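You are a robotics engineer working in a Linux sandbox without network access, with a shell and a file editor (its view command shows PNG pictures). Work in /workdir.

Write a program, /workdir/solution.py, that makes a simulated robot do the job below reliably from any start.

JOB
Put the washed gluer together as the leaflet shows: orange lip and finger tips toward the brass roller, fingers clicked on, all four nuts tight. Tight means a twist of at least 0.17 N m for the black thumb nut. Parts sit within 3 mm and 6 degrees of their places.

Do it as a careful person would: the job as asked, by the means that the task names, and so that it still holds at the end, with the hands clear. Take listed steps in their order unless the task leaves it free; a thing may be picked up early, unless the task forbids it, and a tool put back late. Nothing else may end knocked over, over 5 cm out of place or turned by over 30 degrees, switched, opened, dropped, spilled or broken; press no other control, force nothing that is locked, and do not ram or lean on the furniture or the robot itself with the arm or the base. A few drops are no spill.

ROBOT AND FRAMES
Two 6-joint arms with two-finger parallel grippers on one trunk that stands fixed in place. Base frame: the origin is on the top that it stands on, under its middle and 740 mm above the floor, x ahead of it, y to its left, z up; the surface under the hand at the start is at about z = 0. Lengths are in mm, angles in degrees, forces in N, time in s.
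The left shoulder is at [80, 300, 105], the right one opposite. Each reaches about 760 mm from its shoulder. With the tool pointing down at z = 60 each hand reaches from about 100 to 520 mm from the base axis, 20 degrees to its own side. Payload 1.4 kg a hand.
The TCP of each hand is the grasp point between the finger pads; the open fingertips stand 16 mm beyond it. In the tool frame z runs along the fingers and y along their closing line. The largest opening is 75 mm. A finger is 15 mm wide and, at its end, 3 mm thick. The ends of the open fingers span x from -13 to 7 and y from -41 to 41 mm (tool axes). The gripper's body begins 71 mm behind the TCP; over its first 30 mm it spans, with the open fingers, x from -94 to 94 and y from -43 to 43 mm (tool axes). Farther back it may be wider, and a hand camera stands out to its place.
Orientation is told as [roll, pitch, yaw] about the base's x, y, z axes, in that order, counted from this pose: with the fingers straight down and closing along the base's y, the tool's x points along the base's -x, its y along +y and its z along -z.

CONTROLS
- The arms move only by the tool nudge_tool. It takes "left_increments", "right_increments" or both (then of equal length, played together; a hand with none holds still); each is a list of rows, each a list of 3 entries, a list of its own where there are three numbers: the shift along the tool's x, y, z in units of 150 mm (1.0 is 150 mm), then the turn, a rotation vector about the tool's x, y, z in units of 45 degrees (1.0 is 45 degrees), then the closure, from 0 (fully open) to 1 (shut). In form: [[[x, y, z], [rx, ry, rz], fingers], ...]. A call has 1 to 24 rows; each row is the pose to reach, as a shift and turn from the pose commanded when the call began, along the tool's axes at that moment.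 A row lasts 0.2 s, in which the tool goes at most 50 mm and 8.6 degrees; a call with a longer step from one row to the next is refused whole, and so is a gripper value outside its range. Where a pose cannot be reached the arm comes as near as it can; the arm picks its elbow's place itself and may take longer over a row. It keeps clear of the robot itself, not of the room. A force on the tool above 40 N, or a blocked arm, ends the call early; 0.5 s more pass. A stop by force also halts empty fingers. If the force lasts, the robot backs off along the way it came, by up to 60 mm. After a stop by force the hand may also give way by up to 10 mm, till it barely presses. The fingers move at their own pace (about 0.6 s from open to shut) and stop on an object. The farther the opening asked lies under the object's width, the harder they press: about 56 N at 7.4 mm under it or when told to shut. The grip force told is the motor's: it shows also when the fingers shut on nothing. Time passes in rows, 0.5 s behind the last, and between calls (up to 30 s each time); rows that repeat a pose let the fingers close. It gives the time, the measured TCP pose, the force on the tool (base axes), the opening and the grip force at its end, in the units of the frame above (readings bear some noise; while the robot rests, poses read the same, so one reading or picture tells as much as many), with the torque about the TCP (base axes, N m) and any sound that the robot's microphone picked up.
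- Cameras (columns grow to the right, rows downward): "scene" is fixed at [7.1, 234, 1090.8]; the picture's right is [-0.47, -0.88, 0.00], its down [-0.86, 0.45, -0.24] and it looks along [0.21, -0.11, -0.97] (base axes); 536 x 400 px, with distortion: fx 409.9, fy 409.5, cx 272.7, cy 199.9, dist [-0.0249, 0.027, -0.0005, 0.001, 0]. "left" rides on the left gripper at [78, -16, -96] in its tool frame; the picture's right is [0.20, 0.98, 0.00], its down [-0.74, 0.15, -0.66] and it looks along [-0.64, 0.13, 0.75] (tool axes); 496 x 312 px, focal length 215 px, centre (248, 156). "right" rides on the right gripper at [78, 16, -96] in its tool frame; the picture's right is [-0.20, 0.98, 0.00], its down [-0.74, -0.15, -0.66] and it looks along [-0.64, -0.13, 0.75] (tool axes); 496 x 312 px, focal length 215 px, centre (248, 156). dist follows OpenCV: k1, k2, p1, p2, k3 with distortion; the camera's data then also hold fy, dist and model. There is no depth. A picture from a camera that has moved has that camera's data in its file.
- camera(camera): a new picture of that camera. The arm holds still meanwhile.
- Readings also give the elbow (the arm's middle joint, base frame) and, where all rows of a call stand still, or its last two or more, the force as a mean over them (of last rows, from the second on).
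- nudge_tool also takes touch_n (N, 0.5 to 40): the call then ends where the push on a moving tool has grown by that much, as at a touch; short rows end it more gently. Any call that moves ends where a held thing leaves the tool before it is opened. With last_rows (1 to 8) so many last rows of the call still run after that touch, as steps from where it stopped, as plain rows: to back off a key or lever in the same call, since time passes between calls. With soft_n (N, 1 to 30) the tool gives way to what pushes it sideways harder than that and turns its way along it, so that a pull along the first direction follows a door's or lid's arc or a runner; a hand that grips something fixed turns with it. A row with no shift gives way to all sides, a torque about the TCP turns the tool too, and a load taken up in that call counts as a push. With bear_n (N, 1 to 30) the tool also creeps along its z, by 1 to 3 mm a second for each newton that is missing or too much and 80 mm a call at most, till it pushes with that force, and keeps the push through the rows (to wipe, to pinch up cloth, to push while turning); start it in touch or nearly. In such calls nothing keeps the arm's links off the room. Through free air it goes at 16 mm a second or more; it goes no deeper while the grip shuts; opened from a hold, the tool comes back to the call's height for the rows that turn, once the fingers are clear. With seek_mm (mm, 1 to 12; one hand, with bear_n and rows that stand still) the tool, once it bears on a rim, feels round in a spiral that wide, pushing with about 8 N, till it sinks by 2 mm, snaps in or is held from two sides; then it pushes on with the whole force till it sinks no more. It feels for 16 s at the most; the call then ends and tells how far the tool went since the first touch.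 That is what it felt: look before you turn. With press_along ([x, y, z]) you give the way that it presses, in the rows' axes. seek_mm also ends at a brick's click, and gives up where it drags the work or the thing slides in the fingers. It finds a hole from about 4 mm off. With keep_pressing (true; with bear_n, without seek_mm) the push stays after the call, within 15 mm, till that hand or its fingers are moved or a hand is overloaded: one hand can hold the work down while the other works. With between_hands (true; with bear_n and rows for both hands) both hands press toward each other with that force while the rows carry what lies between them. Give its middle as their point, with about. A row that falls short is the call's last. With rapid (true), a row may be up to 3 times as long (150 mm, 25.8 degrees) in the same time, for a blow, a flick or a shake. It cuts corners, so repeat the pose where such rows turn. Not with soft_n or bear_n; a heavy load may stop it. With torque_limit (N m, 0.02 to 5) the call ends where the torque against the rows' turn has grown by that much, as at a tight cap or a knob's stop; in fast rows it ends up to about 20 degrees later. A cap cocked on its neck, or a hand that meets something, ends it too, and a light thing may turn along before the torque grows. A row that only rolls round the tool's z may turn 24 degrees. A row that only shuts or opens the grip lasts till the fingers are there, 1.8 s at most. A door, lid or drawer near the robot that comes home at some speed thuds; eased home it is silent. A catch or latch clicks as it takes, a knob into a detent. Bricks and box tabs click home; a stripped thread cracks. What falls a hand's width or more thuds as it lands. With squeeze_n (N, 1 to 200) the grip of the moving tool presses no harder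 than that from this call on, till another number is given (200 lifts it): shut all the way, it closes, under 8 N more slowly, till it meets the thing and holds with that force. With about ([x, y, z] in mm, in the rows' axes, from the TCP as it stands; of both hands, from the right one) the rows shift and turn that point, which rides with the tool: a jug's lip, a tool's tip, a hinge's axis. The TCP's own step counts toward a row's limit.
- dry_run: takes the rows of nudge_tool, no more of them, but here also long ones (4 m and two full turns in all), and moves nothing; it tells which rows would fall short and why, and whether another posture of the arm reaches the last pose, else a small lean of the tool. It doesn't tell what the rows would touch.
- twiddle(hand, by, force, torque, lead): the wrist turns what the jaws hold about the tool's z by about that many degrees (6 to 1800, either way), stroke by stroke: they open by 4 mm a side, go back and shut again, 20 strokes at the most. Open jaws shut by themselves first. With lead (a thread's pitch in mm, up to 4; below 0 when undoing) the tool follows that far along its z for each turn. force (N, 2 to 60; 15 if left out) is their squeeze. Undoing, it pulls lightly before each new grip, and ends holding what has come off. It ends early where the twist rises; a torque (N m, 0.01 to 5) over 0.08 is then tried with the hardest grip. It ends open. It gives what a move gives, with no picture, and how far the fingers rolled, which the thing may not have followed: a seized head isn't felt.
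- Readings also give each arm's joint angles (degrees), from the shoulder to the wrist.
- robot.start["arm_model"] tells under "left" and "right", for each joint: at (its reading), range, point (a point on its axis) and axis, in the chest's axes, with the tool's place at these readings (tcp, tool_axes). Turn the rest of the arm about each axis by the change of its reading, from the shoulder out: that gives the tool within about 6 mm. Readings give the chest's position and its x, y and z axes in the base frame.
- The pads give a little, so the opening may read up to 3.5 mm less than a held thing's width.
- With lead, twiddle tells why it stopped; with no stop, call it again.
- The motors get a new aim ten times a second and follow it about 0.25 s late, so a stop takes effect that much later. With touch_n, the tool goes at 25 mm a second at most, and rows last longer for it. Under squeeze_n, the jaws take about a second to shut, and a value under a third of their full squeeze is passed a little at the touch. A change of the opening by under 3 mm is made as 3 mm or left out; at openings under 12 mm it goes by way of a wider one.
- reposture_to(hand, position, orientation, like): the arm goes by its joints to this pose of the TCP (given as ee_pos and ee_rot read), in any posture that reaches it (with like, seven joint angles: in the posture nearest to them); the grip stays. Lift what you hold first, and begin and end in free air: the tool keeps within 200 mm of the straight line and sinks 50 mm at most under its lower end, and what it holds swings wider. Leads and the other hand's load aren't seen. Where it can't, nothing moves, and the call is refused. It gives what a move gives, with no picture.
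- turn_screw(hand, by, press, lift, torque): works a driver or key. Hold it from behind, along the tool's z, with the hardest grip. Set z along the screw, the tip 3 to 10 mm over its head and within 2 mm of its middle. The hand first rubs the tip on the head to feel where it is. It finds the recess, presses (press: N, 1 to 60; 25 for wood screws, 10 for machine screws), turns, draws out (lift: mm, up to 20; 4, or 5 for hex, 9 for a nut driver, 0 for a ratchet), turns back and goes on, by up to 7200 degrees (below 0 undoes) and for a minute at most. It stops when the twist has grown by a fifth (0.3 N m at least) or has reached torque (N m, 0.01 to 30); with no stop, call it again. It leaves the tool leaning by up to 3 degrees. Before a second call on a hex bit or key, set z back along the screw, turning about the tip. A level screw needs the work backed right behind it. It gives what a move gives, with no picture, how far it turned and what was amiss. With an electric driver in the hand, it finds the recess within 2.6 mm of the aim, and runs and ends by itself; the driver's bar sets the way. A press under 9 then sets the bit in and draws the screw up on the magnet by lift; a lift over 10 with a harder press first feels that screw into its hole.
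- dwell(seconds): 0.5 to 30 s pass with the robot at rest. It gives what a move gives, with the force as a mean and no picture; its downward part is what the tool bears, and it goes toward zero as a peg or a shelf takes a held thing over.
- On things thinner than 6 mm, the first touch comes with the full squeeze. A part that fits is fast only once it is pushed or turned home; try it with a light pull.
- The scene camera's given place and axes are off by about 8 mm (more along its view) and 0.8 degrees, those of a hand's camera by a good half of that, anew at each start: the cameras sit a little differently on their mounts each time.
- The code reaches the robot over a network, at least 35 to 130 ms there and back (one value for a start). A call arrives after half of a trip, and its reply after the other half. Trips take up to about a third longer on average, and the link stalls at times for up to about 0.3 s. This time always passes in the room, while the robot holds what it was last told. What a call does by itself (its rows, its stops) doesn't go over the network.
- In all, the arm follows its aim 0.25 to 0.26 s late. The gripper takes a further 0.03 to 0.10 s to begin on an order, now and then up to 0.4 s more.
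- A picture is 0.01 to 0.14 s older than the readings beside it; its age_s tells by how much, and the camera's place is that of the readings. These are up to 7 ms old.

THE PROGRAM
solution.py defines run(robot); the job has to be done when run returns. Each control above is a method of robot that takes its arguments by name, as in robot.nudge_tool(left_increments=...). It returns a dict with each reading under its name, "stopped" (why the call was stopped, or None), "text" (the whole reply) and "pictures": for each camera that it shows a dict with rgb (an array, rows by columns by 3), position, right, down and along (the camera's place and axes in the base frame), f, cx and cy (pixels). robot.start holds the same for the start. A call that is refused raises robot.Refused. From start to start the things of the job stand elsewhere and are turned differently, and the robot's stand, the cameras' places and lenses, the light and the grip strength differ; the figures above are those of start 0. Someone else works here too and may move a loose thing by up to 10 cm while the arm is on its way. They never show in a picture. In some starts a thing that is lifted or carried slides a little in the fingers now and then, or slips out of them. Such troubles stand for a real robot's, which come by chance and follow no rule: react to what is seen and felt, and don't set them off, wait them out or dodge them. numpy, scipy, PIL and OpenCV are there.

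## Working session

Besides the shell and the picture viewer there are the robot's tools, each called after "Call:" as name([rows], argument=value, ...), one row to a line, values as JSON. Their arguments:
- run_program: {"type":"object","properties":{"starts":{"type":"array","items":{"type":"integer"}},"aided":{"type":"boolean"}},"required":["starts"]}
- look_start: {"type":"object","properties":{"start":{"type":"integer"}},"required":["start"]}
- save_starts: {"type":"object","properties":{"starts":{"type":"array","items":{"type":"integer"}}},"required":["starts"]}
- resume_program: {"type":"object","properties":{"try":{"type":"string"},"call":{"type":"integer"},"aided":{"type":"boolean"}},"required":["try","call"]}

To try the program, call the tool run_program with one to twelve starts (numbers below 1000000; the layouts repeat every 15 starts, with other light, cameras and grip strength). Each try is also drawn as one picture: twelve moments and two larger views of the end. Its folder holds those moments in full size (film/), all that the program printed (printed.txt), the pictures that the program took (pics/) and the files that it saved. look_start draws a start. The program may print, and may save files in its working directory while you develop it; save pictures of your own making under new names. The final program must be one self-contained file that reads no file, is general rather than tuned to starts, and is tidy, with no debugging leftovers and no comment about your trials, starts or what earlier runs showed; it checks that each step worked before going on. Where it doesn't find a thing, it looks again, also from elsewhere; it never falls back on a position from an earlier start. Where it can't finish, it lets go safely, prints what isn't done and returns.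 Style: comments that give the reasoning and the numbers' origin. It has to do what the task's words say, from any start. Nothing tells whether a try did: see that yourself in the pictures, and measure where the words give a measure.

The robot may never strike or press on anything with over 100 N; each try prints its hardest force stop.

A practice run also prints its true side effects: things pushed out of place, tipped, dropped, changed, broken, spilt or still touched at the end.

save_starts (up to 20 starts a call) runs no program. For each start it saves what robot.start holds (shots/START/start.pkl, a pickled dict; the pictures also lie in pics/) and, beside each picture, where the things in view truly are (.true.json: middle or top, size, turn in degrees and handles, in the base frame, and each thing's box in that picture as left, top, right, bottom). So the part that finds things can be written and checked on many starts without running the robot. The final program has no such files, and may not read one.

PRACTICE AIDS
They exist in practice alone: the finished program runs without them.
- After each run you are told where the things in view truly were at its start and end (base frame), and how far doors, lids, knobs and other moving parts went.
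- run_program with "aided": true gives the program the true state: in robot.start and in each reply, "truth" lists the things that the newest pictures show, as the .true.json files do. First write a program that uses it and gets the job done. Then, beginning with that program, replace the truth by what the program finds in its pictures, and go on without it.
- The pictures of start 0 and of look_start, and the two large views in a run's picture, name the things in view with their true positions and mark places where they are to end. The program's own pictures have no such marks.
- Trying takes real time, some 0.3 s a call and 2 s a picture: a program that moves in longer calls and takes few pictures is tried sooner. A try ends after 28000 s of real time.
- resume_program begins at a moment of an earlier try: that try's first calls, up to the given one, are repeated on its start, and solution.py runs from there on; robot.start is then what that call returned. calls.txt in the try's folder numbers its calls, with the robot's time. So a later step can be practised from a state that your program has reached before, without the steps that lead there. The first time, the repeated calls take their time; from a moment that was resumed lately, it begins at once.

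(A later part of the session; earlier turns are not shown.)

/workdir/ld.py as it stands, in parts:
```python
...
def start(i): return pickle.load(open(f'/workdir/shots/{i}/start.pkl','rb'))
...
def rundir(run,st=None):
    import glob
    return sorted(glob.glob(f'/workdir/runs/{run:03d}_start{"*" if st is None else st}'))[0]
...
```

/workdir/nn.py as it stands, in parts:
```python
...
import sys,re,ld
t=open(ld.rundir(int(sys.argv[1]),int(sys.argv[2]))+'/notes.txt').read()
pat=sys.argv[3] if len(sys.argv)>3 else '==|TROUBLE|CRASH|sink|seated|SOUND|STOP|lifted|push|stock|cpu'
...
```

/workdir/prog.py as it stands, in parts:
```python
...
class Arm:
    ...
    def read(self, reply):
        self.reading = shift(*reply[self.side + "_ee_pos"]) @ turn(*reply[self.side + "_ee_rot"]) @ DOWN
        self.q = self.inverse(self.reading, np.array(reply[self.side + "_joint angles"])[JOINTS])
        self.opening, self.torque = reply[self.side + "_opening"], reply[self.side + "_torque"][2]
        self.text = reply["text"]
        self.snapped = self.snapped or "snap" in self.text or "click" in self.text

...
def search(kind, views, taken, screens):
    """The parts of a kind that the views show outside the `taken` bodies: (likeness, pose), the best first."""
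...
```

View /workdir/v/a.png

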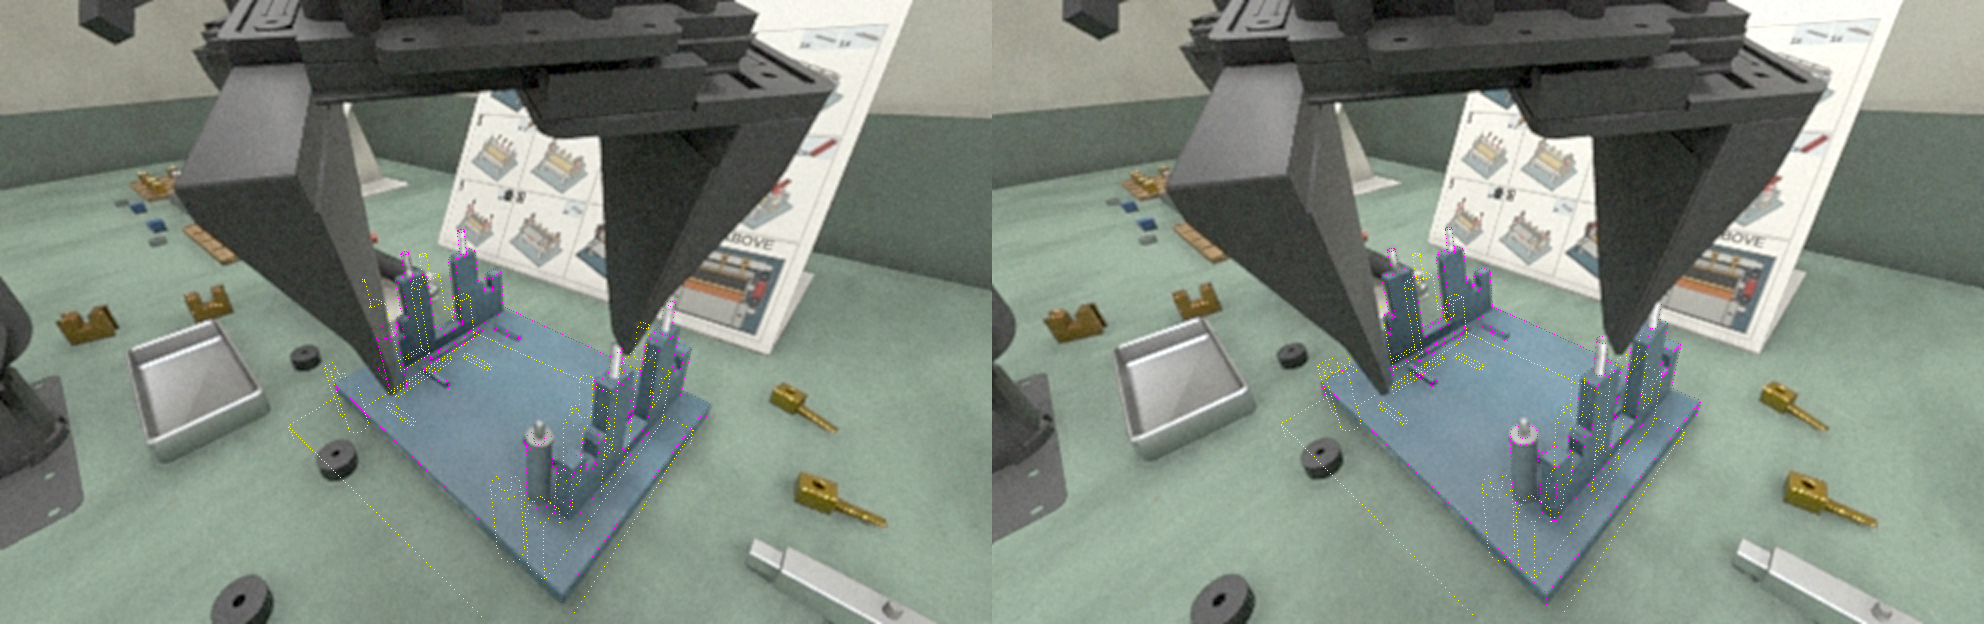

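```bash
cd /workdir
cat > ss.py <<'EOF'
"""one line a move: ss.py run start..."""
import sys,re,ld
for st in sys.argv[2:]:
    t=open(ld.rundir(int(sys.argv[1]),int(st))+'/notes.txt').read(); out=[]
    for blk in re.split(r'\n(?=\[\d+ p-?\d+\] ==)',t)[1:]:
        L=blk.split('\n'); m=re.search(r"p(\d+)\] == (.*) \('(.).*, (-?\d+)\) (\w)",L[0])
        s=f"p{m[1]} {m[2][:9]} {m[3]}{m[4]}{'' if m[5]=='T' else ' relay'}"
        num=lambda l:[float(x) for x in re.findall(r'-?\d+\.?\d*',l.split(']',1)[1])]
        fr=[num(l)[0] for l in L if '  frame' in l]
        if fr: s+=' f%.0f'%(100*min(fr))
        for l in L:
            if ' sink ' in l and num(l): s+=' s%.1f'%num(l)[-1]
            if ' feel ' in l: s+=' F%.1f'%num(l)[-1]
            if ' push ' in l: s+=' P%.0f%s'%(num(l)[0],'+' if 'True' in l else '-')
            if 'SLID' in l and max(map(abs,num(l)[2:]))>1.5: s+=' SLID(%.0f,%.0f,%.0f)'%tuple(num(l)[i] for i in (2,4,6))
            if ' seated ' in l: s+=' seat'+re.sub(r'\s+',' ',re.sub(r'(\.\d)\d',r'\1',l.split('seated')[1].replace('0.','.')))
            if any(w in l for w in ('TROUBLE','SOUND','CRASH','tight')): s+=' | '+l.split(']',1)[1][:60].strip()
        out.append(s)
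    print('---',st); print('\n'.join(out))
EOF
python3 ss.py 19 19 15
```

```text
--- 19
p32 glue pan l7 f90 SLID(0,2,-0) s-1.1 seat .7 238 [ .5 -.2 -.5 -.6 -1.4 -.5]
p38 bronze be l7 | TROUBLE it is not where it was
p44 bronze be l7 f85 s-0.8 seat .8 196 [ .0 -.2 .2 .2 -.5 .2]
p50 bronze be l14 f87 s-1.0 seat .9 146 [-.6 -.8 -.6 -1.0 .7 -.1]
p56 brass rol l7 f85 s-0.9 seat .9 187 [ .3 .3 -.7 -.0 -.0 -.1]
p63 wiper bar r7 f84 SLID(2,2,-2) s0.5 seat .8 194 [ .0 .1 -1.9 1.2 .0 -.0]
p69 peg bar r21 f56 SLID(3,2,0) s0.5 seat .8 204 [ .9 .1 -.3 .4 -.3 .1]
p76 brass fin r14 f43 SLID(-0,1,-6) SLID(-0,1,8) s0.9 P22+ seat .8 161 [ 1.5 -.4 -1.2 .5 .2 .9]
p84 brass fin r21 f74 SLID(0,1,-3) s0.7 P13+ seat .8 172 [ 2.4 -.5 -1.7 -.1 -.3 -.0]
p91 brass fin l14 relay
p95 brass fin l7 f87 s0.7 P22+ seat .9 168 [ 1. .4 -.6 .5 -.7 -.3]
p101 nylon bea r0 relay
p105 nylon bea l7 f81 s-0.3 seat .8 260 [ .7 .5 1.2 -.0 -. .3]
p111 nylon bea r14 f54 s0.1 seat .8 263 [ .2 .1 -.3 .5 -.3 .4]
p117 black rol l7 | TROUBLE stopped in row 5 (left hand): the held thing left t
p125 black rol l7 f95 SLID(4,-4,-4) SLID(0,-3,1) s0.2 seat .8 163 [ .7 -.8 -.8 .6 -.0 .1]
p131 red cap l7 f80 s0.7 seat .8 224 [-1.5 -.7 1.8 .2 .8 .6]
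p137 red cap r14 f71 s-0.3 seat .9 216 [-.2 .9 -.3 2.2 -.2 -.4]
p143 thumb nut l7 f86 s5.8
p166 thumb nut l7 f85 s5.9
p193 thumb nut r14 f57 s6.1
p219 thumb nut l14 f85 s4.9 | TROUBLE stopped in row 6 (left hand): the held thing left t | TROUBLE there is no way to take it there | TROUBLE there is no way to take it there | TROUBLE there is no way to take it there | TROUBLE there is no way to take it there
p318 feed plat l7 f67 s-0.6 seat .9 338 [ .4 -.4 -1.4 -.4 .4 .1]
--- 15
p26 glue pan l7 f60 SLID(0,2,-0) s0.1 seat .7 206 [-.4 .3 .6 .8 .1 .0]
p33 bronze be l7 f90 s0.3 seat .9 189 [-.1 -.3 .0 .4 -.5 .4]
p39 bronze be l0 relay
p43 bronze be r7 f73 s-0.1 seat .8 211 [-.1 -.3 .2 -.0 .7 -.1]
p49 brass rol l7 f62 s-0.3 seat .9 241 [ .4 .4 -.0 .4 -.0 -.0]
p55 wiper bar r7 f86 s-1.1 seat .9 229 [-.0 -.6 -1.0 .7 .7 .1]
p61 peg bar r14 f33 SLID(-1,-3,-0) | TROUBLE the way is out of reach
p67 peg bar r14 f34 SLID(1,-2,0) | TROUBLE the way is out of reach
p73 peg bar r14 f38 SLID(-1,2,0) s0.1 seat .3 203 [-.5 -.2 -.0 .3 .1 -.9]
p79 brass fin r14 f40 s0.7 P19+ seat .9 161 [ 1.6 -.9 -1.0 -1.3 -.4 -.1]
p86 brass fin r21 f63 s3.7 F4.2 s3.3 P31- s4.0 F-0.1 P19+ seat .9 162 [ 2.0 -.1 -1.3 -.0 .0 -.1]
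p94 brass fin r-7 relay
p98 brass fin l7 f84 s1.6 P16+ seat .9 183 [ 1.0 .7 -.5 -.5 -.8 -.0]
p104 nylon bea r0 relay
p108 nylon bea l7 f90 s0.6 seat .9 261 [-.5 -.4 .7 -.0 -.1 .2 ]
p114 nylon bea r7 f63 SLID(-2,-4,-0) s-1.4 seat .8 284 [-1. .3 1.0 .3 .3 -.5]
p121 black rol l7 f88 s0.0 seat .7 227 [.3 1.4 2.1 1.1 . .3]
p127 red cap l7 f75 s0.4 seat .9 224 [ 2.0 -.0 2.1 -1.4 -.5 .1]
p133 red cap r7 f68 s-1.1 seat .7 222 [-.1 -.1 -.0 -.6 -1.0 -.4]
p140 thumb nut l14 f66 s11.7 s11.1 s11.2 s6.1
p167 thumb nut l7 f77 s6.2
p193 thumb nut r14 f61 s6.5
p218 thumb nut l14 f85 s6.0
p251 feed plat r7 f84 SLID(-1,5,-1) s-2.5 seat .7 325 [ .3 -1.1 -1.6 -1.3 -.3 .1]
```

```bash
cd /workdir && ls && wc -l src/*.py && cat build.py && cat src/p0_head.py src/p3_arm.py
```

```text
build.py
dv.py
e1.py
e2.py
e3.py
e4.py
ex.py
fm.py
gm.pkl
gm.py
kin.py
ld.py
mask5.pkl
meas.py
nn.py
pics
pm.py
prog.py
runs
shots
solution.py
src
ss.py
start0
t1.pkl
t1.py
t10.py
t11.py
t12.py
t13.py
t14.py
t15.py
t16.py
t17.py
t18.py
t19.py
t2.pkl
t2.py
t20.py
t21.py
t22.py
t23.py
t3.pkl
t3.py
t4.pkl
t4.py
t5.py
t6.py
t7.py
t8.pkl
t8.py
t9.py
v
   35 src/dev.py
   96 src/p0_head.py
  312 src/p1_shapes.py
  192 src/p2_vision.py
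  256 src/p3_arm.py
  209 src/p4_parts.py
  275 src/p5_bench.py
  107 src/p6_plans.py
  233 src/p7_handling.py
 1715 total
import glob,sys,re
src='\n\n'.join(open(f).read() for f in sorted(glob.glob('/workdir/src/p*.py')))
if 'final' in sys.argv:
    open('/workdir/solution.py','w').write(''.join(l for l in src.splitlines(True) if not l.rstrip().endswith('# dbg')))
else:
    dev=src+'\n\n'+open('/workdir/src/dev.py').read()
    open('/workdir/prog.py','w').write(dev)
    extra=[a for a in sys.argv[1:] if a.endswith('.py')]
    open('/workdir/solution.py','w').write(dev+''.join('\n'+open(a).read() for a in extra))
"""Assembles the wrap gluer in the order of its leaflet.

The arms' readings are off by millimetres and degrees, while the fits leave about half a millimetre.
So every part, the frame and the robot's own fingers are described as solids, and their edges are
fitted to the hand cameras' pictures. A held part is steered by where it is seen against the frame.

Lengths are in mm, forces in N; angles are in degrees unless they are rotation vectors (radians).
Poses are 4 x 4 matrices.
"""
import cv2
import numpy as np
from scipy.spatial import ConvexHull
from scipy.spatial.transform import Rotation

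inv = np.linalg.inv
norm = np.linalg.norm


class Trouble(Exception):
    """A step did not work out; the caller looks again and retries, or gives up."""


# ---------------------------------------------------------------------------------------------
# Poses
# ---------------------------------------------------------------------------------------------

def twist(x):
    """The pose with shift x[:3] and rotation vector x[3:]."""
    T = np.eye(4)
    T[:3, :3] = cv2.Rodrigues(np.array(x[3:], float))[0]
    T[:3, 3] = x[:3]
    return T


def untwist(T):
    return np.concatenate([T[:3, 3], cv2.Rodrigues(T[:3, :3].copy())[0][:, 0]])


def skew(v):
    return np.array([[0, -v[2], v[1]], [v[2], 0, -v[0]], [-v[1], v[0], 0]])


def adjoint(T):
    """Takes a small motion (shift, rotation vector) from the pose's own axes into the outer ones."""
    R = T[:3, :3]
    return np.block([[R, skew(T[:3, 3]) @ R], [np.zeros((3, 3)), R]])


def shift(x=0.0, y=0.0, z=0.0):
    return twist([x, y, z, 0, 0, 0])


def turn(roll=0.0, pitch=0.0, yaw=0.0):
    T = np.eye(4)
    T[:3, :3] = Rotation.from_euler("xyz", [roll, pitch, yaw], degrees=True).as_matrix()
    return T


def moved(T, points):
    return np.asarray(points) @ T[:3, :3].T + T[:3, 3]


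def about(point, T):
    """The motion T with its turn taken about `point`."""
    return shift(*point) @ T @ shift(*-np.asarray(point))


def raised(T, height):
    return shift(z=height) @ T


def yaw_of(T):
    return np.degrees(np.arctan2(T[1, 0], T[0, 0]))


def tilt_of(T):
    return np.degrees(np.arccos(np.clip(T[2, 2], -1, 1)))


def gap(A, B):
    """Distance and angle between two poses."""
    x = untwist(inv(A) @ B)
    return norm(x[:3]), np.degrees(norm(x[3:]))


def blend(A, B, share):
    x = untwist(inv(A) @ B)
    return A @ twist(x * share)


DOWN = turn(pitch=180)  # the tool's axes with the fingers straight down


def tool_pose(position, yaw=0.0, lean=0.0):
    """Fingers down, leaning away from the camera by `lean`; the camera looks toward `yaw`."""
    return shift(*position) @ turn(pitch=-lean, yaw=yaw) @ DOWN
# ---------------------------------------------------------------------------------------------
# The arms
# ---------------------------------------------------------------------------------------------

JOINTS = [0, 1, 3, 4, 5, 6]  # the readings' third joint is a dummy
OPEN = 75.0
STIFFNESS = np.array([80.0, 85, 80, 10, 10, 10])  # N m per radian, from the joints' give under a load
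FRICTION = 0.1  # degrees by which a sliding joint trails its aim
# A joint sticks up to 0.4 degrees off its aim. A shake that dies away leaves it in the middle.
SHAKE = np.outer([0.9, -0.8, 0.7, -0.6, 0.5, -0.4, 0.3, 0], [1, 1, -1, 1, 1, 1])


class Arm:
    """One arm. Its methods take true poses and allow for the errors of the readings."""

    def __init__(self, robot, side):
        self.robot, self.side = robot, side
        self.sign = 1 if side == "left" else -1
        model, chest = robot.start["arm_model"][side], np.round(robot.start["chest position"])
        self.rest, self.limits = np.array(model["at"])[JOINTS], np.array(model["range"])[JOINTS]
        axes, points = np.array(model["axis"])[JOINTS], np.array(model["point"])[JOINTS] + chest
        self.foot = points[0] * [1, 1, 0]
        self.screws = np.zeros((6, 4, 4))
        for screw, axis, point in zip(self.screws, axes / norm(axes, axis=1, keepdims=True), points):
            screw[:3] = np.c_[skew(axis), np.cross(point, axis)]
        self.rest_pose = shift(*model["tcp"] + chest)
        self.rest_pose[:3, :3] = Rotation.from_matrix(np.array(model["tool_axes"]).T).as_matrix()
        self.set_errors(np.zeros(18))
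        self.q, self.snapped = self.rest, False
        self.read(robot.start)
        self.mount = inv(self.reading) @ View(robot.start["pictures"][side]).camera
        self.aim, self.aim_known = self.reading, False  # the commanded pose, which no reply tells
        self.goal = self.q  # where the joints are meant to be
        self.trim = np.zeros(6)  # what the aim needs beyond that, in degrees
        self.weight, self.load_point = 0.0, np.zeros(3)  # the load, and its place in the tool's axes
        self.grip = OPEN  # the opening asked for
        self.held = None
        self.stop = ""  # why a move was last cut short

    # Kinematics

    def set_errors(self, errors):
        """The readings' errors: six joint offsets, a move of the tool and a move of the foot (radians)."""
        self.errors, self.offsets = errors, np.degrees(errors[:6])
        self.tool_error, self.foot_error = twist(errors[6:12]), about(self.foot, twist(errors[12:]))

    def forward(self, q):
        """The pose that is read at these joint angles, and the joints' motions in the tool's axes."""
        t = np.radians(q - self.rest)[:, None, None]
        turns = np.eye(4) + np.sin(t) * self.screws + (1 - np.cos(t)) * (self.screws @ self.screws)
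        chain = [self.rest_pose]
        for T in turns[::-1]:
            chain.append(T @ chain[-1])
        outer = np.array(chain[5::-1])
        motions = inv(outer) @ self.screws @ outer
        return chain[-1], motions[:, [0, 1, 2, 2, 0, 1], [3, 3, 3, 1, 2, 0]].T

    def inverse(self, pose, q):
        scale = np.array([1, 1, 1, 200, 200, 200])  # the wrist is about 200 mm long
        for _ in range(25):
            here, J = self.forward(q)
            error, J = scale * untwist(inv(here) @ pose), scale[:, None] * J
            if abs(error).max() < 0.01:
                return q
            step = np.degrees(np.linalg.solve(J.T @ J + 9 * np.eye(6), J.T @ error))
            q = q + step * min(1, 25 / abs(step).max())
        return None

    def pose_at(self, q):
        return self.foot_error @ self.forward(q + self.offsets)[0] @ self.tool_error

    def joints_for(self, pose, near=None, spare=1.0):
        """Joint angles for a true pose, or None if it would leave less than `spare` degrees to a limit."""
        if near is None:
            bearing = self.bearing_of(pose[:3, 3])
            roll = (yaw_of(pose @ DOWN) - bearing + 180) % 360 - 180
            near = np.array([-self.sign * bearing, 30, 80, 60, 90, self.sign * roll])
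        q = self.inverse(inv(self.foot_error) @ pose @ inv(self.tool_error), near + self.offsets)
        return None if q is None or self.spare(q - self.offsets) < spare else q - self.offsets

    def needs(self, pose):
        q = self.joints_for(pose, spare=0.5)
        if q is None:
            raise Trouble("it is out of reach")
        return q

    def spare(self, q):
        return min((q - self.limits[:, 0]).min(), (self.limits[:, 1] - q).min())

    def bearing_of(self, point):
        return np.degrees(np.arctan2(point[1] - self.foot[1], point[0] - self.foot[0]))

    def lifted(self, q, height):
        """Joint angles that much higher; the tool leans outward as far as the wrist's range needs it."""
        pose = raised(self.pose_at(q), height)
        outward = turn(yaw=self.bearing_of(pose[:3, 3]))
        for lean in range(0, 50, 3):
            higher = self.joints_for(about(pose[:3, 3], outward @ turn(pitch=-lean) @ inv(outward)) @ pose, q,
                                     min(4, self.spare(q)))
            if higher is not None:
                return higher
        return None

    def give(self, q, force):
        """By how much the aim must lead the joints for the tool to exert a force at the load point."""
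        pose, J = self.forward(q)
        force = (self.foot_error @ self.forward(q + self.offsets)[0])[:3, :3].T @ force
        return np.degrees(J.T @ np.r_[force, np.cross(self.load_point, force)] / 1000 / STIFFNESS)

    # Commands

    @property
    def pose(self):
        return self.pose_at(self.q)

    @property
    def lag(self):
        """How far the load point is from its goal, in the base's axes."""
        return moved(self.pose, self.load_point) - moved(self.pose_at(self.goal), self.load_point)

    def read(self, reply):
        self.reading = shift(*reply[self.side + "_ee_pos"]) @ turn(*reply[self.side + "_ee_rot"]) @ DOWN
        self.q = self.inverse(self.reading, np.array(reply[self.side + "_joint angles"])[JOINTS])
        self.opening, self.torque = reply[self.side + "_opening"], reply[self.side + "_torque"][2]
        self.text = reply["text"]
        self.snapped = self.snapped or "snap" in self.text or "click" in self.text

    def rows(self, poses):
        steps = [untwist(inv(self.aim) @ pose) for pose in poses]
        for last, x in zip(steps, steps[1:]):
            if norm(x[3:] - last[3:]) > np.pi:  # past half a turn, a rotation vector flips
                x[3:] *= 1 - 2 * np.pi / norm(x[3:])
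        return {self.side + "_increments": [[list(x[:3] / 150), list(np.degrees(x[3:]) / 45), 1 - self.grip / OPEN]
                                            for x in steps]}

    def send(self, aims):
        """Plays a row for each set of joint angles."""
        poses = [self.aim]
        for q in aims:
            last, pose = poses[-1], self.forward(q)[0]
            distance, angle = gap(last, pose)
            count = int(max(distance / 48, angle / 8.2)) + 1  # a row may be 50 mm and 8.6 degrees long
            poses += [blend(last, pose, (k + 1) / count) for k in range(count)]
        for first in range(1, len(poses), 24):
            reply = self.robot.nudge_tool(**self.rows(poses[first:first + 24]))
            self.read(reply)
            self.aim = poses[first:first + 24][-1]
            if reply["stopped"] or "out of reach" in self.text:
                self.aim, self.goal = self.reading, self.q
                self.aim_known = "now the measured one" in self.text
                note('STOP', self.side, reply["stopped"], [l for l in self.text.split('\n') if 'reach' in l])  # dbg
                self.stop = reply["stopped"] or "the pose is out of reach"
                raise Trouble(self.stop)

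    def aim_for(self, q, push=0.0):
        return q + self.trim + self.give(q, np.array([0, 0, self.weight - push]))

    def renew_aim(self):
        """Makes the commanded pose known again by the one call that takes an absolute pose."""
        angles = Rotation.from_matrix((self.aim @ DOWN)[:3, :3]).as_euler("xyz", degrees=True)
        try:
            self.read(self.robot.reposture_to(hand=self.side, position=list(self.aim[:3, 3]),
                                              orientation=list(angles), like=list(np.insert(self.q, 2, 0))))
            self.aim_known, self.trim = True, np.zeros(6)
        except self.robot.Refused:
            pass  # settling makes up for a wrong aim, only more slowly

    def follow(self, path, push=0.0, shake=False):
        """Goes through a list of joint angles, one a row, leading each moving joint by its friction."""
        steps = np.diff([self.goal] + list(path), axis=0)
        aims = [self.aim_for(q, push) + FRICTION * np.tanh(step / 0.05) for q, step in zip(path, steps)]
        self.goal = path[-1]
        self.send(aims + list(self.aim_for(self.goal, push) + SHAKE) if shake else aims)

    def eased(self, a, b):
        """The rows from one set of joint angles to another, slow at both ends."""
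        distance, angle = gap(self.pose_at(a), self.pose_at(b))
        count = int(max(distance / 28, angle / 5, abs(b - a).max() / 5)) + 2
        return [a + share * (b - a) for share in 0.5 - 0.5 * np.cos(np.pi * np.arange(1, count + 1) / count)]

    def straight(self, pose, step=10.0, push=0.0, shake=False):
        """Goes in a straight line, `step` mm a row."""
        start, path = self.pose_at(self.goal), [self.goal]
        distance, angle = gap(start, pose)
        count = int(max(distance, 3 * angle) / step) + 1
        for k in range(count):
            path.append(self.joints_for(blend(start, pose, (k + 1) / count), path[-1], 0))
            if path[-1] is None:
                raise Trouble("the way is out of reach")
        self.follow(path[1:], push, shake)

    def rise(self, height):
        path = [self.lifted(self.goal, z) for z in np.linspace(0, height, int(height / 8) + 2)[1:]]
        self.follow([self.goal] + [q for q in path if q is not None])

    def shake(self):
        self.send(self.aim_for(self.goal) + SHAKE)

    def go(self, pose, tolerance=0.8):
        """Goes straight to a pose in free air and settles there; on the way it learns the weight that it carries."""
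        self.straight(pose, shake=True)
        for attempt in range(5):
            if attempt:
                self.shake()
            lag, error = self.lag, self.goal - self.q
            # Each landing scatters by 0.4 mm, so little is learnt from a small miss.
            gain = 0.9 if norm(lag) > 2.5 else 0.2
            per_newton = self.give(self.goal, np.array([0, 0, 1.0]))
            extra = per_newton @ error / (per_newton @ per_newton)
            self.weight += gain * extra
            self.trim = np.clip(self.trim + 0.5 * gain * (error - extra * per_newton), -1.5, 1.5)
            if norm(lag[:2]) < tolerance and abs(lag[2]) < 2 * tolerance:
                break
        note('   go', attempt, lag, self.weight, self.trim)  # dbg

    def set_grip(self, opening, squeeze=200):
        self.grip = float(np.clip(opening, 0, OPEN))
        self.read(self.robot.nudge_tool(**self.rows([self.aim] * 3), squeeze_n=squeeze))

    def picture(self):
        view = View(self.robot.camera(camera=self.side)["pictures"][self.side])
        view.arm, view.q, view.opening = self, self.q, self.opening
        self.mount_camera(view)
        keep(self, view)  # dbg
        return view

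    def mount_camera(self, view):
        view.tool = self.pose_at(view.q)
        view.camera = view.tool @ self.mount
        view.blockers = hand_bodies(inv(self.mount), view.opening)[:3]

    def calibrate_camera(self):
        """Finds the camera's place on the hand from the outlines of the fingers at three openings."""
        views = []
        for opening in (15, 45, OPEN):
            self.set_grip(opening)
            views.append(self.picture())
        for view in views:
            view.camera, view.blockers = np.eye(4), []
        told, best = inv(self.mount), Fit(None)
        prior = np.diag(sigmas(4, 0.5) ** -2.0)  # as the task gives the mount's error
        for start in [told] + [view.slide(JAW, [told @ jaw], 22)[0] @ inv(jaw)
                               for view in views[1:] for jaw in jaw_poses(view.opening)]:
            tool = start
            for reach in (8, 6, 4, 3, 2, 1.5, 1.5):
                parts = []
                for view in views:
                    jaws = [tool @ jaw for jaw in jaw_poses(view.opening)]
                    for jaw, other in (jaws, jaws[::-1]):
                        rows = view.visible_edges(JAW, jaw, [(JAW, other)])
                        parts.append(view.equations(rows, jaw, np.eye(4), reach))
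                H, g, share = (sum(column) for column in zip(*parts))
                tool = twist(np.linalg.solve(H + prior, g - prior @ untwist(tool @ inv(told)))) @ tool
            best = max(best, Fit(tool, share / len(parts)), key=lambda fit: fit.share)
        note('mount', self.side, best.share, untwist(best.pose @ inv(told)) * U)  # dbg
        self.mount = inv(best.pose)
```

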